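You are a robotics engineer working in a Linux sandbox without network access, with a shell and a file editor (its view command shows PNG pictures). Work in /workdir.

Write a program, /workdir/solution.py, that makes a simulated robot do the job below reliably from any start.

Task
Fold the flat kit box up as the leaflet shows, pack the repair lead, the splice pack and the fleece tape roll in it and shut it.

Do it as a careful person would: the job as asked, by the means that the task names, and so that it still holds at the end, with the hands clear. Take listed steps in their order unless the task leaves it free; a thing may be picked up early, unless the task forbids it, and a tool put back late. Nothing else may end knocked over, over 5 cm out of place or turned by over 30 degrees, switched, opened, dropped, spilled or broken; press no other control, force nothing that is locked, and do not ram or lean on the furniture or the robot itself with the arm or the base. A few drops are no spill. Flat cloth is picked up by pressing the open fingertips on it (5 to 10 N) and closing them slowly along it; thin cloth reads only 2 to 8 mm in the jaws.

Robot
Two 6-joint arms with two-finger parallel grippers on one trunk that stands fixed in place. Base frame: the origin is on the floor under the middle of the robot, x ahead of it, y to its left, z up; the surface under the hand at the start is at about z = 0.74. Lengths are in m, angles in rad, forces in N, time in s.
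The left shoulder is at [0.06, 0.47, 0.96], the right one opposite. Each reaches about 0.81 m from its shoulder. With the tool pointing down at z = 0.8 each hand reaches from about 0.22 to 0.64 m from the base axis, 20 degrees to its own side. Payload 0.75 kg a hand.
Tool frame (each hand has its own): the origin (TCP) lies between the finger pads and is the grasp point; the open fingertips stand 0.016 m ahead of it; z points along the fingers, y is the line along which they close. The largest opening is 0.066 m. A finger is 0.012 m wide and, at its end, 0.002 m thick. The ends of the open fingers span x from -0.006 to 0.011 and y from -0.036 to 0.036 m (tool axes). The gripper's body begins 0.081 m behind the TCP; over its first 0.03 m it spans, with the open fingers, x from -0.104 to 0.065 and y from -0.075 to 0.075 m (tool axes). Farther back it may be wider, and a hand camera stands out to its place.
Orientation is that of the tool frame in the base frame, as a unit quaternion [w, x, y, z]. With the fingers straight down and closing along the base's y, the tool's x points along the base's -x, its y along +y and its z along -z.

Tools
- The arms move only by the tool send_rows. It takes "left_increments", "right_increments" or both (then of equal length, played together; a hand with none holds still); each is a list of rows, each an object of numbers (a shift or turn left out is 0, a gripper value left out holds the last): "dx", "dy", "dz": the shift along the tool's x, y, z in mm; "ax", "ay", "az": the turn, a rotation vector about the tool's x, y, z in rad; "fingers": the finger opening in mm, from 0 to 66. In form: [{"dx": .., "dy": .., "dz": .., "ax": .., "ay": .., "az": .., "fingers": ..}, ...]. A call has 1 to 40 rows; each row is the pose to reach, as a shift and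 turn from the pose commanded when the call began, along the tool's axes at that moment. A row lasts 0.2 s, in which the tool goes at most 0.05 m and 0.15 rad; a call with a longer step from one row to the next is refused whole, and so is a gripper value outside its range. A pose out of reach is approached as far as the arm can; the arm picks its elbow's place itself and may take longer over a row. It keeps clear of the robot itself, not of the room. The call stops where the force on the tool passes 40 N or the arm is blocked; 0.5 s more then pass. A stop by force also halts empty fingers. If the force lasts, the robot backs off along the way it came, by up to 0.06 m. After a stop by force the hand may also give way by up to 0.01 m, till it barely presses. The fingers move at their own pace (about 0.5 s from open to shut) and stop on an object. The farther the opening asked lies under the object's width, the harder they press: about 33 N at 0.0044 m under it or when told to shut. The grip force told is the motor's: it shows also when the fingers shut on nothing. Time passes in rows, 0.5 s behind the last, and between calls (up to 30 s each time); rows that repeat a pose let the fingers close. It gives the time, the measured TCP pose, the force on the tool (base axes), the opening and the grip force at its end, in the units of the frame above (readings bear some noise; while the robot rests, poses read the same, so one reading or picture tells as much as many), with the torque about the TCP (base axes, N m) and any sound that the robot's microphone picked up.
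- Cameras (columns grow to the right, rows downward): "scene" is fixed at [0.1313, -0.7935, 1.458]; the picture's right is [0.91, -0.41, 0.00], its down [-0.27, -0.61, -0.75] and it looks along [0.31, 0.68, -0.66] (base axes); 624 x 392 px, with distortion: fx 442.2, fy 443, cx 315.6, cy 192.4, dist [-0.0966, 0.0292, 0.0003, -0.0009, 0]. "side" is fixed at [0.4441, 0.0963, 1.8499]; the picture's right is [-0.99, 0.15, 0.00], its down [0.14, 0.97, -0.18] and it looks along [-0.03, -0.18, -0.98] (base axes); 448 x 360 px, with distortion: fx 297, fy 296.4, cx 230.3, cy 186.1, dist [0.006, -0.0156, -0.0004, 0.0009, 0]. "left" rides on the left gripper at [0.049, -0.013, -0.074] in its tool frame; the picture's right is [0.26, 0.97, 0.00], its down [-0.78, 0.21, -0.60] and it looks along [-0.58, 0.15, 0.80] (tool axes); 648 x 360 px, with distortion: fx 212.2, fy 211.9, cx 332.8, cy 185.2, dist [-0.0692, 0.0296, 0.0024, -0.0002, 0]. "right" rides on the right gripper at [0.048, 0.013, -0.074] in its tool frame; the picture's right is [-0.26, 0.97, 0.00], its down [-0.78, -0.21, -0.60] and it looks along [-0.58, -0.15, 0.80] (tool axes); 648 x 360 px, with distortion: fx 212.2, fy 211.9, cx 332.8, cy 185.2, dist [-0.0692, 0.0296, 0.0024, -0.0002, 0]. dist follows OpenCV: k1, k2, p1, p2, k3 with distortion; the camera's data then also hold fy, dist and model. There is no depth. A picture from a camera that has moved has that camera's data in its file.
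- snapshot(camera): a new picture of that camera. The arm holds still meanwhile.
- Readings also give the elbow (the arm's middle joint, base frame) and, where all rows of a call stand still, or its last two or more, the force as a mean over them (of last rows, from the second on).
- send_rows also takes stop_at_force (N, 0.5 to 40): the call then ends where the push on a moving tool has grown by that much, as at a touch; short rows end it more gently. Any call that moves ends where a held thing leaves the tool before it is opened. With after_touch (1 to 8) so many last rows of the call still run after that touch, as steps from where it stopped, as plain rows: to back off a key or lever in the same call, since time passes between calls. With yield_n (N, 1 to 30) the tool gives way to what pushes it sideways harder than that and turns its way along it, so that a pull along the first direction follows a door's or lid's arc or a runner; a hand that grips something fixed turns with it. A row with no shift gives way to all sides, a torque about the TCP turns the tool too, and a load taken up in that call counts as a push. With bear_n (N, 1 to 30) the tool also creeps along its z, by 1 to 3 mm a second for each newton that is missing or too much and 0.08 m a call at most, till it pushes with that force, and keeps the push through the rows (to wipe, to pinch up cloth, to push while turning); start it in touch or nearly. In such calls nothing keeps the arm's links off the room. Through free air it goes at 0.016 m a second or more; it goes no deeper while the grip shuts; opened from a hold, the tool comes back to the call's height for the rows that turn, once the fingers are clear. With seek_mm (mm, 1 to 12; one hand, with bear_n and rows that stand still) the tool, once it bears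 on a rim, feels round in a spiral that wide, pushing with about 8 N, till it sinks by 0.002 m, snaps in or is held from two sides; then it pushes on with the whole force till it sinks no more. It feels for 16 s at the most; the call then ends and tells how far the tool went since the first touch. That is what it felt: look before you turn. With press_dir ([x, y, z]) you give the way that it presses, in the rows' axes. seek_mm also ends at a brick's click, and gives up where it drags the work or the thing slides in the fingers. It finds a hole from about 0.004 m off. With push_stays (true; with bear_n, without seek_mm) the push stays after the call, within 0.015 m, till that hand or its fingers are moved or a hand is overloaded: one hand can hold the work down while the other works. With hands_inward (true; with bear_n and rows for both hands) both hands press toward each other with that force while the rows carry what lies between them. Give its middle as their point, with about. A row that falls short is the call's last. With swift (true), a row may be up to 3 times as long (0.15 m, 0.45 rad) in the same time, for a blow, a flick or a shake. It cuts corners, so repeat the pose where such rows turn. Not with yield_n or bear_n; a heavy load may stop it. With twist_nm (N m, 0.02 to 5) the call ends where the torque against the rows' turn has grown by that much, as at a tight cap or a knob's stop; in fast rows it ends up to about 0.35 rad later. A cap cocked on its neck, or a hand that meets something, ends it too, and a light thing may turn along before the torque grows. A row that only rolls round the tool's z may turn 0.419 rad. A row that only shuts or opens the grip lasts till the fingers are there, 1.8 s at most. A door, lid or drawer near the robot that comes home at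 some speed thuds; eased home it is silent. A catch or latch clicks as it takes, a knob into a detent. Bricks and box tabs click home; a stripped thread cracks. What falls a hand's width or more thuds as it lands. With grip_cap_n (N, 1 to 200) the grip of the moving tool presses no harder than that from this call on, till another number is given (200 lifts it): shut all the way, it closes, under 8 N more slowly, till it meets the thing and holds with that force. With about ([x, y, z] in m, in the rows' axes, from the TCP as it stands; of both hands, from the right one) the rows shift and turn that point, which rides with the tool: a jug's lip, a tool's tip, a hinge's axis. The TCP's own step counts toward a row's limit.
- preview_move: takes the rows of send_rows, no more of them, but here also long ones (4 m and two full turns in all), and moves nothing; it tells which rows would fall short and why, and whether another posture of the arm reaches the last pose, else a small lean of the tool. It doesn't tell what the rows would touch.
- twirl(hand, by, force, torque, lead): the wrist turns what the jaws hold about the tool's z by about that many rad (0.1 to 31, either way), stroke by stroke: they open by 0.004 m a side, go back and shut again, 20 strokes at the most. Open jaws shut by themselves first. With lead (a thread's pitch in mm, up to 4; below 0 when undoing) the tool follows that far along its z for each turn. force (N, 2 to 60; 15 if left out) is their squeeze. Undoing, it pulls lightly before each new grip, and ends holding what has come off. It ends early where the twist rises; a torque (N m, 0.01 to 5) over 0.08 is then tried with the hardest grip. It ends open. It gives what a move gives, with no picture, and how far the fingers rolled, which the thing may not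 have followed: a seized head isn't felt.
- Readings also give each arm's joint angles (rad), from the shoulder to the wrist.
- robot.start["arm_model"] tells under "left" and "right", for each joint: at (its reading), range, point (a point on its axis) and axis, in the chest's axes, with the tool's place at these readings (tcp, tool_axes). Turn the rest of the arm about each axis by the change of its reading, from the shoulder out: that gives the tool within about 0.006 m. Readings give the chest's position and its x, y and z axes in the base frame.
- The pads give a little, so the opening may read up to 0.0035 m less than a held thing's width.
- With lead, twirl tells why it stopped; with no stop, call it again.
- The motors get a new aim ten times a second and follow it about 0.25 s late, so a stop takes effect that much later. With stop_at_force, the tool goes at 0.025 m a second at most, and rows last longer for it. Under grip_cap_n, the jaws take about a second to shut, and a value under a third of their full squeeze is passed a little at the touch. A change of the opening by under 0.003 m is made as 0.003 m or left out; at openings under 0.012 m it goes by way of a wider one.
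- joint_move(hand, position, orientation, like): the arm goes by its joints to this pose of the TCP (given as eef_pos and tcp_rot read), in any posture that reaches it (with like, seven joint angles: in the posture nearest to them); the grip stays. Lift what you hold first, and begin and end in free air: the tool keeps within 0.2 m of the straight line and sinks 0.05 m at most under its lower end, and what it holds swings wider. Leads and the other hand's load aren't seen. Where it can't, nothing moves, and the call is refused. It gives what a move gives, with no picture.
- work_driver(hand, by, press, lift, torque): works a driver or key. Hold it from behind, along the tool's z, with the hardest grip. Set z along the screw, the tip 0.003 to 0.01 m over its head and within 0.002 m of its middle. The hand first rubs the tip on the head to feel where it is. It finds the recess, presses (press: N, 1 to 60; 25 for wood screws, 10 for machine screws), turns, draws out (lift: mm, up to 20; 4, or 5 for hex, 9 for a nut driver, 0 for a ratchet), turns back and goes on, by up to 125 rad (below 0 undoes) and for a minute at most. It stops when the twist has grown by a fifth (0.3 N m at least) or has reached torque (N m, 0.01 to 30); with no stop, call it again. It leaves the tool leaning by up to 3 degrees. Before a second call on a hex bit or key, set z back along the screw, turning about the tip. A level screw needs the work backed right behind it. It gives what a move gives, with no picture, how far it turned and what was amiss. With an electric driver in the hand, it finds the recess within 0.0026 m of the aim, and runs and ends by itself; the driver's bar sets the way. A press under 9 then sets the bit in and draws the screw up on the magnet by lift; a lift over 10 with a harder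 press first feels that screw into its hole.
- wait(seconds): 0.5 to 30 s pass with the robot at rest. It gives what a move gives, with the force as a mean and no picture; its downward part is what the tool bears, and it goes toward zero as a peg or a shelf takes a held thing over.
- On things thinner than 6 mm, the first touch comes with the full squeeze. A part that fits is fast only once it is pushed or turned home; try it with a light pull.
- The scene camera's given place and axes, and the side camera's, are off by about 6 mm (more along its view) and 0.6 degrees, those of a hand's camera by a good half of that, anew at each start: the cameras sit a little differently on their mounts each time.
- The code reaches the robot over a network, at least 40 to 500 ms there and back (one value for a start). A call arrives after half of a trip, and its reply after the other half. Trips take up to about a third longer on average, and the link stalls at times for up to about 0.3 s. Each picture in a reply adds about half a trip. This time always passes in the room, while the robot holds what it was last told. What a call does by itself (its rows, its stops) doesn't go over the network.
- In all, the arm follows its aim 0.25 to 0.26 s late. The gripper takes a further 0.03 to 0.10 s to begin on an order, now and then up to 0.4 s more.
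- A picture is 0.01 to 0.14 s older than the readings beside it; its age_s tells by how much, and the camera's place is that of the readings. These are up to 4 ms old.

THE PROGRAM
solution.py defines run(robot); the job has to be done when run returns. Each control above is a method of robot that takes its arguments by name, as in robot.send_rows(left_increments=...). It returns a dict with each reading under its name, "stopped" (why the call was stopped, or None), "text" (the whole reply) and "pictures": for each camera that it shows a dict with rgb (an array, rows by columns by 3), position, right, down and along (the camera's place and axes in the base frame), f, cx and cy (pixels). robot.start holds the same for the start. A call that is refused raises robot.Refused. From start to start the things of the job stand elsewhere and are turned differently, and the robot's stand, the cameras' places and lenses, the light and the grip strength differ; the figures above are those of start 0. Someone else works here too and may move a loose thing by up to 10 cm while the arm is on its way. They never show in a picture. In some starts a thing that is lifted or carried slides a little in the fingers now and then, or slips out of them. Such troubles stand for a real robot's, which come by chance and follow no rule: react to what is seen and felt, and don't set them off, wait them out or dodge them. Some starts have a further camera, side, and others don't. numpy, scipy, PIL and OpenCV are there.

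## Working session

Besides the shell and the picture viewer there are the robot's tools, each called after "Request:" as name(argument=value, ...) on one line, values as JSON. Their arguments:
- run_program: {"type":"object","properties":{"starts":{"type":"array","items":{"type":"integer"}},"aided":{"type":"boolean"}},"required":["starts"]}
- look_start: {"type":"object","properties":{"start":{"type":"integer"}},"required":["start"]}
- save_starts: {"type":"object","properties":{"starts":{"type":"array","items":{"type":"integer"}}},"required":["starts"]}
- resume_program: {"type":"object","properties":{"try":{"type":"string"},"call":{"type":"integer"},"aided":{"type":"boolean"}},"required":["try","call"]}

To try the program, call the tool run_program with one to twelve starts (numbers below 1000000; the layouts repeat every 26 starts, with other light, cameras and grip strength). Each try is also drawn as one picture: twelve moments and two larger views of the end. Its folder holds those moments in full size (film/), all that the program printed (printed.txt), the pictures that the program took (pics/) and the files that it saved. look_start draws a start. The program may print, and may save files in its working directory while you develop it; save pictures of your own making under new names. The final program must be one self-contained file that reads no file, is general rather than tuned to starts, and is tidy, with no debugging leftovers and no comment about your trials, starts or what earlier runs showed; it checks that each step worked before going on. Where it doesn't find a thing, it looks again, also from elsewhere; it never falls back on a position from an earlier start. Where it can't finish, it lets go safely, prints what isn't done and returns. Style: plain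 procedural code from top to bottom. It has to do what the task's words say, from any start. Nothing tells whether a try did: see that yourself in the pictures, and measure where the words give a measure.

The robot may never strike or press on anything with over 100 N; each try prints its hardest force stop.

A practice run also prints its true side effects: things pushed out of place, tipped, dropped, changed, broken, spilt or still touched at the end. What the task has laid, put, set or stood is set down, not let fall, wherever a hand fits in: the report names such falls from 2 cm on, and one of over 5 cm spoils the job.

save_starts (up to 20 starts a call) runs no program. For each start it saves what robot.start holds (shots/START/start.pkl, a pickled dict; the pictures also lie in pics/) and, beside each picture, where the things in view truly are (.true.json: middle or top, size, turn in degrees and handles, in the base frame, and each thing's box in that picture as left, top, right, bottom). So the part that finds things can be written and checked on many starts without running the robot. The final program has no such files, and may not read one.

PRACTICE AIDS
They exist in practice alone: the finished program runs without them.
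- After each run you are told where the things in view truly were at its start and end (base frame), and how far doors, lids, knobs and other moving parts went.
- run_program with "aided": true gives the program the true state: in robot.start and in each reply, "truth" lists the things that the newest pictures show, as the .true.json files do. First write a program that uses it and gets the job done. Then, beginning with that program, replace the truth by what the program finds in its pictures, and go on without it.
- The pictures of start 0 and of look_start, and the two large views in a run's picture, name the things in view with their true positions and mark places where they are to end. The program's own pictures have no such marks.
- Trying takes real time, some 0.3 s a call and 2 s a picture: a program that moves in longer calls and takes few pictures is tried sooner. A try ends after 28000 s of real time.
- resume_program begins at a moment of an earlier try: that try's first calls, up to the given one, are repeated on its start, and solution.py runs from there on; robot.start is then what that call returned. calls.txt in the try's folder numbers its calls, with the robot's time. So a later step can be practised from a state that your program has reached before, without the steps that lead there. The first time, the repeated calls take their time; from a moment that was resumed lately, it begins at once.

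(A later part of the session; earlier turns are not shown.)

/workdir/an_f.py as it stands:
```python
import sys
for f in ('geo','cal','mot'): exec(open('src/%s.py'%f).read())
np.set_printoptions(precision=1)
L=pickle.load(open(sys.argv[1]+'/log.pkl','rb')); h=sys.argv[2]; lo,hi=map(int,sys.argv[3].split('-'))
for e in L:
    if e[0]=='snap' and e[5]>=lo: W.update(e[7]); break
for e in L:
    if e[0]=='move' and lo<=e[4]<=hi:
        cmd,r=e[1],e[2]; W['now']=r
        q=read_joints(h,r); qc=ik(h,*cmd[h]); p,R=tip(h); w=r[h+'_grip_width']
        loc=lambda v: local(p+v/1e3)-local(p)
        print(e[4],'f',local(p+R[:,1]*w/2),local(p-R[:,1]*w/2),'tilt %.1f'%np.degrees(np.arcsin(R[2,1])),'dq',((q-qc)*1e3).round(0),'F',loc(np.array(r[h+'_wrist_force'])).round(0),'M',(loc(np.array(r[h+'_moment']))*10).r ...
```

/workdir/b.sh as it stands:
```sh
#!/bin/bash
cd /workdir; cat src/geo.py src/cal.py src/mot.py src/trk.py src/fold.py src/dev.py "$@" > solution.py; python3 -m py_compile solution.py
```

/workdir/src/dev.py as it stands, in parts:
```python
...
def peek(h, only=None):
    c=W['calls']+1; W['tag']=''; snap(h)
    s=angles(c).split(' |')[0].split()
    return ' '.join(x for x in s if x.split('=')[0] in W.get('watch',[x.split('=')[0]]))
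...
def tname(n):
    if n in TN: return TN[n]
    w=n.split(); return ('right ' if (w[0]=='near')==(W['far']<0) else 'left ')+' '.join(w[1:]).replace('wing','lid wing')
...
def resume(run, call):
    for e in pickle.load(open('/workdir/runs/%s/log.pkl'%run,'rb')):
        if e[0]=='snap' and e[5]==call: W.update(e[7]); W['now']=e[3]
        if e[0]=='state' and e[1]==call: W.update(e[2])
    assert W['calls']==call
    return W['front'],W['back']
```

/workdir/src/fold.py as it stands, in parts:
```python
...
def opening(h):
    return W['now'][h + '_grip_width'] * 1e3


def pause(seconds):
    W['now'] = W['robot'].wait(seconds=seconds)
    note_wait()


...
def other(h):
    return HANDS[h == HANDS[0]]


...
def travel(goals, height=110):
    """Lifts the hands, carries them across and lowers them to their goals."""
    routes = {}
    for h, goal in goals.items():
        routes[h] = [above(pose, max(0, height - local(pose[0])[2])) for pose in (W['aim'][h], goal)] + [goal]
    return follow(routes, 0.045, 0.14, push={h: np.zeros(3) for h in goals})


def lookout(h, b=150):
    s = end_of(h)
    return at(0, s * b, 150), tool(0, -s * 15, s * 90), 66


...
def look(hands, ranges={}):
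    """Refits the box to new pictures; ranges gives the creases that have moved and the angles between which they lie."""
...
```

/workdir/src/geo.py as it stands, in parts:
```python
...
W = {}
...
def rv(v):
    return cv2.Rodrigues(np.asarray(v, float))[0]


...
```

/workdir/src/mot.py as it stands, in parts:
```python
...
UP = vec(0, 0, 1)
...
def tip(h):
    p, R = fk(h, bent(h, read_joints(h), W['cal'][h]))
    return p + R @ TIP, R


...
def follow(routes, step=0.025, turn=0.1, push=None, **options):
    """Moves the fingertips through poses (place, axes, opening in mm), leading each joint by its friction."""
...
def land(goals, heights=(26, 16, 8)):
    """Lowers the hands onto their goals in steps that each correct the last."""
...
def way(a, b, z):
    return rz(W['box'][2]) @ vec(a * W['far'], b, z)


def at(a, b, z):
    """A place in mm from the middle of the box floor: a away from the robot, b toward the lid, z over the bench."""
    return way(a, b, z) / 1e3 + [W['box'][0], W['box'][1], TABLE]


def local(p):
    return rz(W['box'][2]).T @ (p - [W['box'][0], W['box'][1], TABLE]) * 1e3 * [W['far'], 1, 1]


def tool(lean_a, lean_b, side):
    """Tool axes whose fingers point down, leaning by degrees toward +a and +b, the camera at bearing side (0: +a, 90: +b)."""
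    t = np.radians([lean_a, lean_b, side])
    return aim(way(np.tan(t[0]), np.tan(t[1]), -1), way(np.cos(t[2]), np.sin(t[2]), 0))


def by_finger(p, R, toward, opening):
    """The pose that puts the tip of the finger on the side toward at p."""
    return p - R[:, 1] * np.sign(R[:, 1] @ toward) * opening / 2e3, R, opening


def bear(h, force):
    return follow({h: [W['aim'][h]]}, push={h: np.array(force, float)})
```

```bash
cd /workdir; python3 an_f.py runs/033_start0 left 42-56 | cut -c1-170; python3 an_f.py runs/033_start0 left 63-71 | cut -c1-170;  python3 an_f.py runs/033_start0 left 81-88 | cut -c1-170; python3 an_f.py runs/033_start0 left 99-106 | cut -c1-170; python3 an_f.py runs/033_start0 left 117-131 | cut -c1-170; python3 an_f.py runs/033_start0 right 63-71 | cut -c1-170
```

```text
42 f [-93.4 -51.1  55. ] [-159.   -51.6   47.7] tilt 6.4 dq [ -2. -17. -10. -32.   6.  25.] F [2. 3. 5.] M [ 1. -2. -1.] w66.0 g0 
43 f [-93.5 -52.   28.6] [-159.1  -52.4   21.4] tilt 6.3 dq [ -2. -15. -10. -52.   5.  46.] F [ 0. -0.  5.] M [ 1. -2. -2.] w66.0 g0 
44 f [-92.5 -49.   18.8] [-158.1  -49.    11.7] tilt 6.1 dq [  4. -12.   5.   8.   4.  -7.] F [-7. -9.  6.] M [ 0. -2. -2.] w66.0 g0 
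45 f [-91.2 -49.7   9.3] [-156.8  -49.7    2.3] tilt 6.1 dq [  3. -11.   4.  14.   3. -14.] F [-6. -8.  8.] M [ 0. -3. -2.] w66.0 g0 
46 f [-84.5 -51.    5.8] [-150.2  -51.1   -0.7] tilt 5.7 dq [  1.  -9.   1.  23.   4. -24.] F [-7. -9.  5.] M [0. 3. 2.] w66.0 g0 
47 f [-82.5 -49.8   7. ] [-148.1  -50.    -0.1] tilt 6.2 dq [ 25.  33.  10.  34.  27. -37.] F [-6.  5. -8.] M [ 1. -3. -2.] w66.0 g0 
48 f [-57.1 -50.2  50.6] [-122.6  -49.2   42.8] tilt 6.8 dq [ 12.  38.  12.  31.   6. -29.] F [ -8.  -1. -11.] M [-1.  2.  1.] w66.0 g0 
50 f [-45.  -46.6  48.6] [-110.7  -46.5   41.5] tilt 6.2 dq [ 19. -11.  10.  21.   1. -10.] F [-15. -10.   5.] M [-1.  1.  2.] w66.0 g0 
51 f [-25.7 -47.9  46.6] [-91.4 -47.   39.8] tilt 5.9 dq [ 17. -13.  11.  28.  -1.  -6.] F [-14.  -9.   6.] M [-1.  1.  3.] w66.0 g0 
52 f [ -8.8 -47.6  37.9] [-74.5 -46.7  31.3] tilt 5.7 dq [ 13. -18.   1.  13.   7.   9.] F [-13.  -9.  10.] M [-0.  0.  1.] w66.0 g0 
53 f [ -5.9 -47.7  34.6] [-71.6 -46.8  28.1] tilt 5.6 dq [ 11. -26.   5.  22.   8.   2.] F [-14. -12.  15.] M [ 1. -5. -2.] w66.0 g0 
54 f [ -4.9 -48.7  32.6] [-70.6 -47.3  26.5] tilt 5.3 dq [ 11. -27.  -5.  36.  14.  -4.] F [-10.  -5.  15.] M [-1. -7.  0.] w66.0 g0 
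55 f [ -3.8 -48.   32.6] [-69.4 -46.8  26.1] tilt 5.6 dq [ 14. -28. -12.  40.  12. -12.] F [-3.  1. 16.] M [ 1. -8. -3.] w66.0 g0 
56 f [ -4.  -49.6  30.7] [-69.7 -47.2  24.9] tilt 5.1 dq [ 15. -29. -14.  38.  10.  11.] F [-7.  1. 14.] M [-2. -7.  1.] w66.0 g0 
63 f [153.5 -54.6  35.4] [ 88.1 -54.2  44.2] tilt -7.6 dq [ 1.  1. -4.  7. 11.  1.] F [-23. -13.   4.] M [ 2. -2. -2.] w66.0 g0 
64 f [155.  -53.7  12.7] [ 89.5 -52.9  21.2] tilt -7.4 dq [  1.   2. -11.   8.  10.   6.] F [-11.  -7.   5.] M [ 2. -2. -2.] w66.0 g0 
65 f [158.7 -48.9  12.2] [ 93.1 -48.9  19. ] tilt -5.8 dq [-5. -1.  1. 13.  5.  0.] F [-20. -12.   5.] M [ 2. -2. -2.] w66.0 g0 
66 f [157.6 -48.7   2.2] [ 92. -49.   9.] tilt -5.9 dq [-3.  2. -3. 13.  7. -1.] F [-23. -15.   5.] M [-1. -1. -0.] w66.0 g0 
67 f [153.7 -50.3   2.6] [ 88.  -50.5   8.6] tilt -5.2 dq [ -7.  28. -29.   8.   3.  -3.] F [26. 14. -2.] M [ 1.  0. -2.] w66.0 g0 
68 f [149.8 -50.9   2.7] [ 84.1 -51.4   9.6] tilt -6.0 dq [-31. -15. -31.   8. -19. -16.] F [17.  2.  9.] M [ 1. 12.  2.] w66.0 g1 
69 f [114.3 -43.2  32.5] [ 49.  -44.4  42. ] tilt -8.2 dq [ -4.  41. -12.  10.   5.  -4.] F [22. 14. -6.] M [ 2. -2. -2.] w66.0 g0 
71 f [101.2 -47.9  31.6] [ 35.7 -48.9  39.6] tilt -7.0 dq [ -3.  41. -13.   8.   7.  -2.] F [21. 13. -7.] M [ 2. -2. -2.] w66.0 g0 
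81 f [154.8 -54.1  42.5] [ 89.2 -54.   50. ] tilt -6.5 dq [ 1. -5.  8.  8.  3. -0.] F [-20. -13.   4.] M [ 2. -2. -2.] w66.0 g0 
82 f [155.6 -53.2  19.3] [ 90.  -53.1  26.6] tilt -6.3 dq [ 1. -6.  6. 11.  1. -2.] F [-13.  -7.   6.] M [ 2. -2. -2.] w66.0 g0 
83 f [157.3 -51.6   9.1] [ 91.7 -51.7  16.4] tilt -6.4 dq [ 1. -0. -3.  6. 10.  2.] F [-19. -13.   5.] M [ 2. -2. -2.] w66.0 g0 
84 f [159.6 -50.    3.4] [ 94.  -49.8  10.1] tilt -5.8 dq [ 1. -2. -6.  9.  5.  2.] F [-8. -6.  5.] M [ 2. -2. -2.] w66.0 g0 
85 f [153.4 -51.3   2.5] [ 87.7 -51.4   9. ] tilt -5.7 dq [-10.  39. -25.  11.   9.  -6.] F [24. 13. -4.] M [ 1.  0. -2.] w66.0 g0 
86 f [149.4 -51.1   2.8] [ 83.8 -51.8   9.9] tilt -6.1 dq [-33. -17. -29.   8. -18. -16.] F [13. -1.  9.] M [ 1. 12.  3.] w66.0 g0 
87 f [119.8 -41.1  37.6] [ 54.4 -43.   45.8] tilt -7.1 dq [ -4.  40. -12.  10.   4. -10.] F [21. 14. -6.] M [ 2. -2. -2.] w66.0 g0 
99 f [152.  -51.1  43.2] [ 86.4 -51.4  51. ] tilt -6.9 dq [ 2. -6.  9. 13.  9. -5.] F [-21. -13.   4.] M [ 2. -2. -2.] w66.0 g0 
100 f [152.4 -50.6  17.9] [ 86.8 -51.   25.8] tilt -6.8 dq [ 2. -2.  3. 14. 11. -6.] F [-20. -13.   4.] M [ 2. -2. -2.] w66.0 g0 
101 f [158.8 -49.1  13.6] [ 93.1 -48.9  20.3] tilt -5.8 dq [ 2. -6. 10. 17.  5. -7.] F [-21. -12.   6.] M [ 2. -2. -2.] w66.0 g0 
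102 f [159.5 -49.8   3. ] [ 93.9 -49.2   9.8] tilt -6.0 dq [ 2. -4.  5. 13.  4.  4.] F [-16. -10.   5.] M [ 1. -3. -2.] w66.0 g0 
103 f [153.4 -52.4   2.5] [ 87.7 -52.3   9. ] tilt -5.7 dq [-11.  35. -22.  16.   6. -11.] F [24. 14. -6.] M [ 3. -3. -3.] w66.0 g0 
104 f [150.  -52.3   2.9] [ 84.4 -52.7   9.7] tilt -6.0 dq [-34. -23. -25.  12. -25. -22.] F [21.  5.  9.] M [ 1. 12.  3.] w66.0 g1 
105 f [118.  -43.   35.4] [ 52.6 -44.5  44.2] tilt -7.7 dq [ -5.  40. -10.  15.   6. -11.] F [21. 14. -6.] M [ 2. -2. -2.] w66.0 g0 
117 f [153.4 -55.4  41.8] [ 87.9 -55.3  49.6] tilt -6.8 dq [ -1. -12.  13.  11.   6.  -7.] F [-20. -14.   4.] M [ 2. -2. -2.] w66.0 g0 
118 f [154.7 -54.4  16.4] [ 89.1 -54.2  24.1] tilt -6.7 dq [-1. -6.  5. 12.  4. -5.] F [-13.  -9.   5.] M [ 2. -2. -2.] w66.0 g0 
119 f [156.4 -49.7  10.6] [ 90.8 -49.5  17.8] tilt -6.2 dq [-2. -6.  6.  8.  5.  6.] F [-18. -12.   5.] M [ 2. -2. -2.] w66.0 g0 
120 f [157.2 -48.5   2.9] [ 91.6 -48.7   9.7] tilt -5.9 dq [ 4. -5.  2.  6.  8.  5.] F [-19. -13.   7.] M [ 2. -2. -2.] w66.0 g0 
121 f [152.7 -50.7   3.1] [ 87.1 -50.9   9.8] tilt -5.9 dq [ -7.  38. -28.  14.  11.  -3.] F [23. 13. -5.] M [ 0. -1. -2.] w66.0 g0 
122 f [151.2 -51.7   3.2] [ 85.6 -52.2   9.8] tilt -5.8 dq [-32. -24. -25.  11. -25. -20.] F [20.  4.  9.] M [ 1. 10.  2.] w66.0 g0 
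123 f [130.8 -51.4  39.8] [ 65.2 -51.6  47.4] tilt -6.6 dq [-23.  35. -14.  -0.  -3.  -5.] F [25. 12. -6.] M [ 2. -1. -2.] w66.0 g0 
125 f [114.8 -51.7  48. ] [ 49.1 -51.7  53.9] tilt -5.1 dq [-19.  28. -17.   9.  -2.  -8.] F [23. 11. -3.] M [ 2. -0. -2.] w66.0 g0 
126 f [ 92.8 -52.7  43.9] [ 27.1 -53.2  50.2] tilt -5.5 dq [-18.  25. -13.   7.   1. -10.] F [20. 10. -3.] M [ 2. -0. -2.] w66.0 g0 
127 f [ 77.7 -51.6  36. ] [ 12.  -51.9  42. ] tilt -5.3 dq [-15.  18. -16.   7.   2.  -5.] F [17.  8. -1.] M [ 2. -0. -2.] w66.0 g0 
128 f [ 74.5 -50.7  32.2] [  8.7 -51.2  38. ] tilt -5.1 dq [-14. -23. -14.  17.   0. -16.] F [ 8.  1. 10.] M [ 2.  1. -1.] w66.0 g0 
129 f [ 72.1 -50.8  28.9] [  6.4 -51.5  35. ] tilt -5.3 dq [-16. -36. -15.  25. -10. -22.] F [ 3. -1. 13.] M [-1.  8.  3.] w66.0 g0 
130 f [ 70.6 -50.8  27.1] [  4.9 -51.8  33.5] tilt -5.5 dq [-17. -38. -18.  28. -10. -24.] F [ 6. -0. 14.] M [0. 9. 2.] w66.0 g0 
131 f [ 69.7 -51.5  25.4] [  4.  -52.5  31.9] tilt -5.7 dq [-19. -39. -18.  29. -11. -27.] F [12.  2. 16.] M [ 1.  5. -0.] w66.0 g0 
63 f [-28.2 -15.3   5.9] [ 31.6 -15.4   6.2] tilt -0.3 dq [ -9. -55. -33.  15.  -9.   6.] F [ 5. -5. 21.] M [ 1.  2. -1.] w59.8 g0 
64 f [-28.2 -15.3   5.9] [ 31.6 -15.4   6.2] tilt -0.3 dq [ -9. -55. -33.  15.  -9.   6.] F [ 5. -4. 21.] M [ 1.  2. -2.] w59.8 g0 
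65 f [-28.2 -15.3   5.9] [ 31.6 -15.4   6.2] tilt -0.3 dq [ -9. -55. -33.  15.  -9.   6.] F [ 5. -4. 22.] M [ 1.  2. -2.] w59.8 g0 
66 f [-28.5 -15.1   5.8] [ 31.3 -15.3   6.1] tilt -0.3 dq [ -9. -55. -33.  15.  -7.   6.] F [ 4. -4. 21.] M [ 1.  2. -2.] w59.8 g0 
67 f [-28.5 -15.1   5.8] [ 31.3 -15.3   6.1] tilt -0.3 dq [ -9. -55. -33.  15.  -7.   6.] F [ 4. -3. 21.] M [ 2.  2. -2.] w59.8 g0 
68 f [-28.5 -15.1   5.8] [ 31.3 -15.3   6.1] tilt -0.3 dq [ -9. -55. -33.  15.  -7.   6.] F [ 6. -4. 22.] M [ 1.  3. -2.] w59.8 g0 
69 f [-33.1 -16.2   5.9] [ 26.7 -17.7   6.3] tilt -0.4 dq [ -2. -56. -33.  13.  -0.  -7.] F [ 3. -4. 23.] M [-1. -1.  3.] w59.8 g0 
71 f [-33.5 -15.7   5.3] [ 26.3 -17.2   5.6] tilt -0.3 dq [ -2. -56. -31.  13.  -0.  -7.] F [ 3. -3. 24.] M [-1. -0.  2.] w59.8 g0 
```

```bash
cd /workdir
cat > src/e16.py <<'E'
def trial(h,N,lam,beta,b,steps=(2,4,6,8,10),wait=0):
    out=way(1,0,0); R=rv(np.cross(UP,out)*np.radians(beta))@tool(0,lam,-90); c=5*abs(R[2,0])
    pose=lambda x,z: by_finger(at(101.5+x,b,z+c),R,out,66)
    travel({h:pose(58,30)},30); land({h:pose(58,0)},(16,8))
    follow({h:[pose(48.4,0)]},step=0.004,push={h:-UP*3})
    bear(h,-UP*3-out*N)
    f=lambda: local(tip(h)[0]+tip(h)[1][:,1]*np.sign(tip(h)[1][:,1]@out)*opening(h)/2e3)
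    z0=f()[2]; s='N%d l%d b%d x%.1f z%.1f:'%(N,lam,beta,f()[0],z0-c)
    for z in steps:
        follow({h:[pose(48.4,z)]},push={h:-out*N+UP*z*0.3})
        peek(other(h)); t=W['truth'][tname('far side')]['now']
        s+=' %.1f/%.1f(%.0f)'%(f()[2]-z0,48.4*np.sin(np.radians(t)),f()[0])
        if t>11.5 or f()[2]-z0-48.4*np.sin(np.radians(t))>4: break
    if t>3:
        pause(5); peek(other(h)); t=W['truth'][tname('far side')]['now']; s+=' w %.1f/%.1f'%(f()[2]-z0,48.4*np.sin(np.radians(t)))
    print(s)
    follow({h:[pose(58,8),pose(58,30)]},push={h:np.zeros(3)})
def main():
    F,L=resume('033_start0',62)
    for a in [(12,30,6,-50),(7,30,6,-50),(17,30,6,-50),(12,14,6,-70),(7,14,6,-70),(12,30,16,-60),(12,30,6,-50)]:
        trial(F,*a)
        travel({F:lookout(F,170)}); look([F])
E
./b.sh src/e16.py
```

```text
(no output)
```

Request:
resume_program(try="033_start0", call=62, aided=true)

```text
start 0: the program ran to its end; ended at 264 s after 139 calls; force stops 0; side effects: kit box is still touched; picture: runs/034_start0/film.png
truly, at the start (base frame, m): flat kit box middle [0.423, -0.054, 0.741], turned -179.0 degrees; repair lead middle [0.415, 0.324, 0.75], turned -129.0 degrees; flat kit box inside top [0.423, -0.056, 0.743], turned -179.0 degrees; splice pack middle [0.558, 0.316, 0.751], turned 127.0 degrees; fleece tape roll middle [0.518, -0.493, 0.749], turned 78.0 degrees; flat kit box inner wall middle [0.42, 0.126, 0.741], turned to 0.0 degrees (shut 90.0, open 0.0); flat kit box wall top middle [0.42, 0.099, 0.741], turned to -0.0 degrees (shut 90.0, open 0.0); flat kit box front wall middle [0.421, 0.072, 0.741], turned to -0.0 degrees (shut 90.0, open 0.0); flat kit box right front ear middle [0.295, 0.071, 0.741],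 turned to -0.0 degrees (shut 90.0, open 0.0); flat kit box left front ear middle [0.546, 0.076, 0.741], turned to -0.0 degrees (shut 90.0, open 0.0); flat kit box right back ear middle [0.3, -0.182, 0.741], turned to 0.0 degrees (shut 90.0, open 0.0); flat kit box right side middle [0.297, -0.057, 0.741], turned to 0.0 degrees (shut 90.0, open 0.0); flat kit box back wall middle [0.426, -0.18, 0.741], turned to -0.0 degrees (shut 90.0, open 0.0); flat kit box right lid wing middle [0.312, -0.306, 0.741], turned to 0.0 degrees (shut 90.0, open 0.0); flat kit box left side middle [0.549, -0.052, 0.741], turned to 0.0 degrees (shut 90.0, open 0.0); flat kit box lid middle [0.428, -0.3, 0.741], turned to 0.0 degrees (shut 90.0, open 0.0)
truly, at the end (base frame, m): flat kit box middle [0.378, 0.011, 0.741], turned -177.0 degrees; repair lead middle [0.415, 0.324, 0.75], turned -129.0 degrees; flat kit box inside top [0.378, 0.009, 0.743], turned -177.0 degrees; splice pack middle [0.558, 0.316, 0.751], turned 127.0 degrees; fleece tape roll middle [0.518, -0.493, 0.749], turned 78.0 degrees; flat kit box right side middle [0.276, 0.005, 0.766], turned to 88.6 degrees (shut 90.0, open 0.0); flat kit box front wall middle [0.371, 0.136, 0.742], turned to 0.1 degrees (shut 90.0, open 0.0); flat kit box left side middle [0.503, 0.017, 0.742], turned to 0.2 degrees (shut 90.0, open 0.0); flat kit box wall top middle [0.37, 0.164, 0.742], turned to -0.1 degrees (shut 90.0, open 0.0); flat kit box back wall middle [0.385, -0.115, 0.741], turned to -0.0 degrees (shut 90.0, open 0.0); flat kit box inner wall middle [0.368, 0.191, 0.742], turned to 0.0 degrees (shut 90.0, open 0.0); flat kit box right front ear middle [0.26, 0.131, 0.765], turned to -17.9 degrees (shut 90.0, open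 0.0); flat kit box left front ear middle [0.496, 0.145, 0.742], turned to 0.1 degrees (shut 90.0, open 0.0); flat kit box right back ear middle [0.274, -0.119, 0.765], turned to -17.9 degrees (shut 90.0, open 0.0); flat kit box left back ear middle [0.51, -0.108, 0.742], turned to 0.1 degrees (shut 90.0, open 0.0); flat kit box lid middle [0.391, -0.235, 0.741], turned to -0.0 degrees (shut 90.0, open 0.0)
truly, parts that move: flat kit box inner wall turns from 90 (shut) to 0 (open) degrees: 0 at the start, 0 to 0.1 on the way, 0 at the end; flat kit box wall top turns from 90 (shut) to 0 (open) degrees: -0 at the start, -0.1 to -0 on the way, -0.1 at the end; flat kit box front wall turns from 90 (shut) to 0 (open) degrees: -0 at the start, -0 to 0.1 on the way, 0.1 at the end; flat kit box right front ear turns from 90 (shut) to 0 (open) degrees: -0 at the start, -38.1 to 0.1 on the way, -17.9 at the end; flat kit box left front ear turns from 90 (shut) to 0 (open) degrees: -0 at the start, -0 to 0.2 on the way, 0.1 at the end; flat kit box right back ear turns from 90 (shut) to 0 (open) degrees: 0 at the start, -38.1 to 0 on the way, -17.9 at the end; flat kit box right side turns from 90 (shut) to 0 (open) degrees: 0 at the start, 0 to 149 on the way, 88.6 at the end; flat kit box back wall turns from 90 (shut) to 0 (open) degrees: -0 at the start, -0 to 0.1 on the way, -0 at the end
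N12 l30 b6 x149.7 z0.2: -0.5/0.0(147) 0.8/0.1(147) 0.2/0.3(146) 1.4/1.1(146) 2.1/2.3(146)
fit #81 q0.56 403 13 180.7 d10 3 -0.3
N7 l30 b6 x149.9 z0.7: -0.2/0.8(148) -0.5/0.8(148) 0.5/1.0(148) 0.2/1.5(147) 1.7/3.3(147) w 4.4/4.7
fit #102 q0.55 400 13 180.9 d8 2 -0.1
N17 l30 b6 x148.8 z0.0: 1.1/0.3(148) 0.3/0.3(147) 1.0/0.3(146) 0.6/0.8(145) 1.1/1.4(145)
fit #121 q0.54 397 14 181.7 d9 2 -0.3
N12 l14 b6 x149.3 z0.4: -0.7/1.3(147) 1.7/3.8(147) 4.7/4.9(147) 3.9/5.1(147) 3.9/5.4(147) w 5.0/7.2
fit #142 q0.57 397 15 182.1 d10 3 0.1
N7 l14 b6 x152.0 z0.3: 0.8/1.6(149) 0.8/1.9(148) 1.9/2.4(148) 1.9/2.8(148) 3.9/4.4(148) w 6.1/6.1
fit #163 q0.57 396 15 182.0 d9 3 0.0
N12 l30 b16 x150.5 z0.8: 0.3/0.3(149) -0.1/0.3(148) -0.7/0.5(147) 1.2/2.4(147) 2.1/2.0(147)
fit #182 q0.51 393 16 182.6 d8 3 -0.4
N12 l30 b6 x160.1 z0.9: -0.1/1.0(154) -0.7/1.0(151) -0.2/0.9(150) 0.1/0.4(147) -0.8/0.3(143)
fit #201 q0.56 387 13 182.9 d9 2 -0.1
```

```bash
cd /workdir && ls && ls src runs | head -100 && cat b.sh && wc -l src/*.py
```

```text
__pycache__
an1.py
an10.py
an11.py
an2.py
an3.py
an4.py
an5.py
an6.py
an7.py
an8.py
an9.py
an_carve.py
an_f.py
an_k.py
an_l.py
an_lay.py
an_r.py
an_s.py
an_t.py
b.sh
geo0.py
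pics
rect0.py
runs
sheet.py
shots
solution.py
src
start0
v
runs:
003_start0
004_start0
004_start5
004_start6
005_start0
006_start0
007_start0
008_start0
009_start0
010_start0
011_start0
012_start0
013_start0
014_start0
015_start0
016_start0
017_start0
018_start0
019_start0
020_start0
021_start0
022_start0
023_start0
024_start0
025_start0
026_start0
027_start0
028_start0
029_start0
030_start0
031_start0
032_start0
033_start0
034_start0

src:
cal.py
dev.py
e1.py
e10.py
e11.py
e12.py
e13.py
e14.py
e15.py
e16.py
e2.py
e3.py
e4.py
e5.py
e6.py
e7.py
e8.py
e9.py
fold.py
fold_old.py
geo.py
lib0.py
mot.py
mot0.py
trk.py
vis0.py
#!/bin/bash
cd /workdir; cat src/geo.py src/cal.py src/mot.py src/trk.py src/fold.py src/dev.py "$@" > solution.py; python3 -m py_compile solution.py
  182 src/cal.py
   73 src/dev.py
   16 src/e1.py
   10 src/e10.py
   13 src/e11.py
   10 src/e12.py
   13 src/e13.py
   13 src/e14.py
   10 src/e15.py
   22 src/e16.py
   28 src/e2.py
   15 src/e3.py
   23 src/e4.py
   28 src/e5.py
   35 src/e6.py
   28 src/e7.py
    9 src/e8.py
   15 src/e9.py
  231 src/fold.py
  243 src/fold_old.py
  111 src/geo.py
   71 src/lib0.py
  183 src/mot.py
   76 src/mot0.py
  161 src/trk.py
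   44 src/vis0.py
 1663 total
```

```bash
cd /workdir && cat src/geo.py src/mot.py
```

```text
import pickle, time
import re
import cv2
import numpy as np
from scipy import ndimage as ndi
from scipy.spatial.transform import Rotation as Rot

HANDS = ('left', 'right')
SIGN = {'left': -1.0, 'right': 1.0}
SHOULDER = {'left': np.array([0.06, 0.47, 0.96]), 'right': np.array([0.06, -0.47, 0.96])}
TABLE = 0.74
CARD = 0.003
W = {}
LOG = []
np.set_printoptions(suppress=True, linewidth=200, precision=2)


def vec(*a):
    return np.array(a, float)


def unit(v):
    return np.asarray(v, float) / np.linalg.norm(v)


def rv(v):
    return cv2.Rodrigues(np.asarray(v, float))[0]


def rx(a):
    return rv([a, 0, 0])


def ry(a):
    return rv([0, a, 0])


def rz(a):
    return rv([0, 0, a])


def rotvec(R):
    return Rot.from_matrix(R).as_rotvec()


def fk(h, q):
    s = SIGN[h]
    upper = rz(s * q[0]) @ ry(q[1])
    fore = upper @ ry(q[2])
    wrist = fore @ rz(s * q[3]) @ ry(q[4])
    return SHOULDER[h] + upper @ [0.06, 0, 0.3] + fore[:, 2] * 0.3 + wrist[:, 2] * 0.1997, wrist @ rz(s * q[5])


def ik(h, p, R):
    s = SIGN[h]
    w = p - R[:, 2] * 0.1997 - SHOULDER[h]
    upper, knee = np.hypot(0.06, 0.3), np.arctan2(0.06, 0.3)
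    heading = np.arctan2(w[1], w[0])
    bend = np.arccos(np.clip((w @ w - upper ** 2 - 0.09) / (0.6 * upper), -1, 1))
    lean = np.arctan2(np.hypot(w[0], w[1]), w[2]) - np.arctan2(0.3 * np.sin(bend), upper + 0.3 * np.cos(bend))
    M = (rz(heading) @ ry(lean + bend)).T @ R
    return vec(s * heading, lean - knee, bend + knee, s * np.arctan2(M[1, 2], M[0, 2]),
               np.arccos(np.clip(M[2, 2], -1, 1)), s * np.arctan2(M[2, 1], -M[2, 0]))


def stretch(h, p, R):
    return np.linalg.norm(p - R[:, 2] * 0.1997 - SHOULDER[h])


def read(h, r=None):
    r = r or W['now']
    q = r[h + '_tcp_rot']
    return np.array(r[h + '_eef_pos']), Rot.from_quat([q[1], q[2], q[3], q[0]]).as_matrix()


def read_joints(h, r=None):
    return np.array((r or W['now'])[h + '_joint angles'])[[0, 1, 3, 4, 5, 6]]


def project(pic, q):
    z = np.maximum(q[..., 2], 1e-3)
    x, y = q[..., 0] / z, q[..., 1] / z
    k1, k2, p1, p2, k3 = pic['dist']
    r2 = np.minimum(x * x + y * y, 6)
    g = 1 + r2 * (k1 + r2 * (k2 + r2 * k3))
    return np.stack([pic['f'] * (x * g + 2 * p1 * x * y + p2 * (r2 + 2 * x * x)) + pic['cx'],
                     pic['fy'] * (y * g + p1 * (r2 + 2 * y * y) + 2 * p2 * x * y) + pic['cy']], -1)


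def unproject(pic, uv):
    K = np.array([[pic['f'], 0, pic['cx']], [0, pic['fy'], pic['cy']], [0, 0, 1]])
    xy = cv2.undistortPointsIter(np.reshape(uv, (-1, 1, 2)).astype(float), K, np.array(pic['dist'], float),
                                 None, None, (3, 30, 1e-9)).reshape(-1, 2)
    return np.c_[xy, np.ones(len(xy))]


def in_view(pic, q, uv, border=3):
    rows, cols = pic['rgb'].shape[:2]
    return ((q[..., 2] > 0.02) & (np.hypot(q[..., 0], q[..., 1]) < 2.3 * q[..., 2]) & (uv[..., 0] > border)
            & (uv[..., 0] < cols - 1 - border) & (uv[..., 1] > border) & (uv[..., 1] < rows - 1 - border))


def sample(image, uv):
    uv = uv.astype(np.float32)
    return cv2.remap(image, uv[..., 0], uv[..., 1], cv2.INTER_LINEAR, borderMode=cv2.BORDER_REPLICATE)


def jacobian(h, q):
    p, R = fk(h, q)
    moved = [fk(h, q + e * 1e-5) for e in np.eye(6)]
    return np.array([np.r_[p1 - p, rotvec(R1 @ R.T)] for p1, R1 in moved]).T * 1e5
TIP = vec(0.0035, 0, 0.016)
LAG = np.array([[4, 28, 10, 4, 6, 4], [-4, -12, -10, -4, -4, -4]]) / 1e3
UP = vec(0, 0, 1)
STIFFNESS = vec(200, 260, 280, 100, 100, 20)


def aim(z, x):
    z = unit(z)
    y = unit(np.cross(z, x))
    return np.c_[np.cross(y, z), y, z]


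def send(paths, **options):
    """Plays the hands' poses; a stop because card gave way between the fingers only interrupts them."""
    count = max(len(path) for path in paths.values())
    paths = {h: path + path[-1:] * (count - len(path)) for h, path in paths.items()}
    while any(paths.values()):
        args = {}
        for h, path in paths.items():
            p0, R0 = W['cmd'][h]
            rows = [np.r_[R0.T @ (p - p0) * 1e3, rotvec(R0.T @ R), np.clip(fingers, 0, 66)] for p, R, fingers in path[:40]]
            args[h + '_increments'] = [dict(zip(('dx', 'dy', 'dz', 'ax', 'ay', 'az', 'fingers'), map(float, row))) for row in rows]
            W['cmd'][h] = path[:40][-1][:2]
        r = W['now'] = W['robot'].send_rows(**args, **options)
        note_move(r, options)
        if not r['stopped'] and 'out of reach' not in r['text']:
            paths = {h: path[40:] for h, path in paths.items()}
            continue
        W['cmd'].update({h: read(h) for h in paths})
        gave = re.search(r'row (\d+).*left the tool', r['stopped'] or '')
        if not gave or W['load']:
            for h in paths:
                W['push'][h], W['aim'][h] = np.zeros(3), (*tip(h), W['aim'][h][2])
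            return False
        for h, path in paths.items():
            rest = path[min(int(gave[1]), len(path) - 1):]
            paths[h] = [blend((*read(h), rest[0][2]), rest[0], t) for t in (0.35, 0.7)] + rest
    return True


def tip(h):
    p, R = fk(h, bent(h, read_joints(h), W['cal'][h]))
    return p + R @ TIP, R


def motor_joints(h, p, R):
    q = ik(h, p - R @ TIP, R)
    return 2 * q - bent(h, q - W['cal'][h][:6], W['cal'][h]) - W['cal'][h][:6]


def blend(a, b, t):
    return a[0] + (b[0] - a[0]) * t, rv(rotvec(b[1] @ a[1].T) * t) @ a[1], a[2] + (b[2] - a[2]) * t


def between(a, b, step, turn):
    n = int(max(np.linalg.norm(b[0] - a[0]) / step, np.linalg.norm(rotvec(b[1] @ a[1].T)) / turn)) + 1
    return [blend(a, b, t) for t in np.arange(1, n + 1) / n]


def strain(h, q, force):
    """How far each joint's aim must lead for the fingertips to exert this force."""
    return jacobian(h, q).T @ np.r_[force, np.cross(fk(h, q)[1] @ TIP, force)] / STIFFNESS if force.any() else 0


def follow(routes, step=0.025, turn=0.1, push=None, **options):
    """Moves the fingertips through poses (place, axes, opening in mm), leading each joint by its friction."""
    paths, before = {}, {h: read_joints(h) for h in routes}
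    for h, route in routes.items():
        path, last, sent = [], W['aim'][h], (*W['cmd'][h], W['aim'][h][2])
        q0 = motor_joints(h, *last[:2])
        q0 = q0 + strain(h, q0, W['push'][h])
        W['push'][h] = (push or {}).get(h, W['push'][h])
        for goal in route:
            goal = (goal[0], last[1] if goal[1] is None else goal[1], last[2] if goal[2] is None else goal[2])
            for p, R, fingers in between(last, goal, step, turn):
                q = motor_joints(h, p, R)
                q = q + strain(h, q, W['push'][h])
                way = W['way'][h] = np.clip(W['way'][h] + (q - q0) / 0.002, -1, 1)
                lag = W['lag'][h]
                pose = (*fk(h, q - (lag[0] * (1 - way) + lag[1] * (1 + way)) / 2), fingers)
                path += between(sent, pose, 0.048, 0.145)
                q0, sent = q, pose
            last = goal
        paths[h], W['aim'][h] = path, last
    done = send(paths, **options)
    W['moved'] = {h: read_joints(h) - before[h] for h in routes}
    return done


def learn_lag(h):
    """In free air, learns how far each joint trails its command; a gross gap means that the robot has reset the command."""
    seen = read_joints(h) - ik(h, *W['cmd'][h])
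    lag, way = W['lag'][h], W['way'][h]
    sliding = (np.abs(way) > 0.99) & (W['moved'].get(h, 0) * way > 0.002)
    expected = np.where(sliding, np.where(way > 0, lag[1], lag[0]), np.clip(seen, lag[1], lag[0]))
    if np.abs(seen - expected).max() > 0.035:
        note('resync %s' % ((seen - expected) * 1e3).round(), h)
        W['cmd'][h] = fk(h, read_joints(h) - expected)
        return
    for j in range(6):
        side = int(way[j] > 0)
        if sliding[j] or (seen[j] - lag[side, j]) * way[j] < 0:
            lag[side, j] += 0.8 * (np.clip(seen[j], LAG[side, j] - 0.025, LAG[side, j] + 0.025) - lag[side, j])


def miss_by(h):
    return tip(h)[0] - W['aim'][h][0]


def correct(h):
    """Makes the next move take up what the hand has missed in free air."""
    learn_lag(h)
    short = motor_joints(h, *W['aim'][h][:2]) - read_joints(h)
    W['way'][h] = np.where(np.abs(short) > 0.0015, np.sign(short), W['way'][h])


def move(h, p, R=None, fingers=None, **options):
    return follow({h: [(p, R, fingers)]}, **options)


def above(pose, mm):
    return (pose[0] + UP * mm / 1e3, *pose[1:])


def land(goals, heights=(26, 16, 8)):
    """Lowers the hands onto their goals in steps that each correct the last."""
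    for height in heights:
        follow({h: [above(goal, height)] for h, goal in goals.items()})
        for h in goals:
            correct(h)
    return follow({h: [goal] for h, goal in goals.items()}, step=0.005)


def snap(name):
    r = W['robot'].snapshot(camera=name)
    note_snap(name, r)
    return prepare(r['pictures'][name], name, W['now'])


def begin(robot):
    W['robot'], W['now'] = robot, robot.start
    W['cal'] = {n: np.zeros(14 if n in HANDS else 6) for n in dict.fromkeys((*HANDS, *robot.start.get('pictures', ())))}
    W['cmd'] = {h: read(h) for h in HANDS}
    W['aim'] = {h: (*tip(h), W['now'][h + '_grip_width'] * 1e3) for h in HANDS}
    W['push'] = {h: np.zeros(3) for h in HANDS}
    W['way'] = {h: np.zeros(6) for h in HANDS}
    W['lag'] = {h: LAG.copy() for h in HANDS}
    W['moved'] = {}
    W['fold'], W['load'] = dict.fromkeys(NAMES[1:], 0.0), None


def take_sides():
    lid_way = rz(W['box'][2])[:, 1]
    W['far'] = 1.0 if rz(W['box'][2])[0, 0] > 0 else -1.0
    return ('left', 'right') if lid_way[1] < 0 else ('right', 'left')


def way(a, b, z):
    return rz(W['box'][2]) @ vec(a * W['far'], b, z)


def at(a, b, z):
    """A place in mm from the middle of the box floor: a away from the robot, b toward the lid, z over the bench."""
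    return way(a, b, z) / 1e3 + [W['box'][0], W['box'][1], TABLE]


def local(p):
    return rz(W['box'][2]).T @ (p - [W['box'][0], W['box'][1], TABLE]) * 1e3 * [W['far'], 1, 1]


def tool(lean_a, lean_b, side):
    """Tool axes whose fingers point down, leaning by degrees toward +a and +b, the camera at bearing side (0: +a, 90: +b)."""
    t = np.radians([lean_a, lean_b, side])
    return aim(way(np.tan(t[0]), np.tan(t[1]), -1), way(np.cos(t[2]), np.sin(t[2]), 0))


def by_finger(p, R, toward, opening):
    """The pose that puts the tip of the finger on the side toward at p."""
    return p - R[:, 1] * np.sign(R[:, 1] @ toward) * opening / 2e3, R, opening


def bear(h, force):
    return follow({h: [W['aim'][h]]}, push={h: np.array(force, float)})
```

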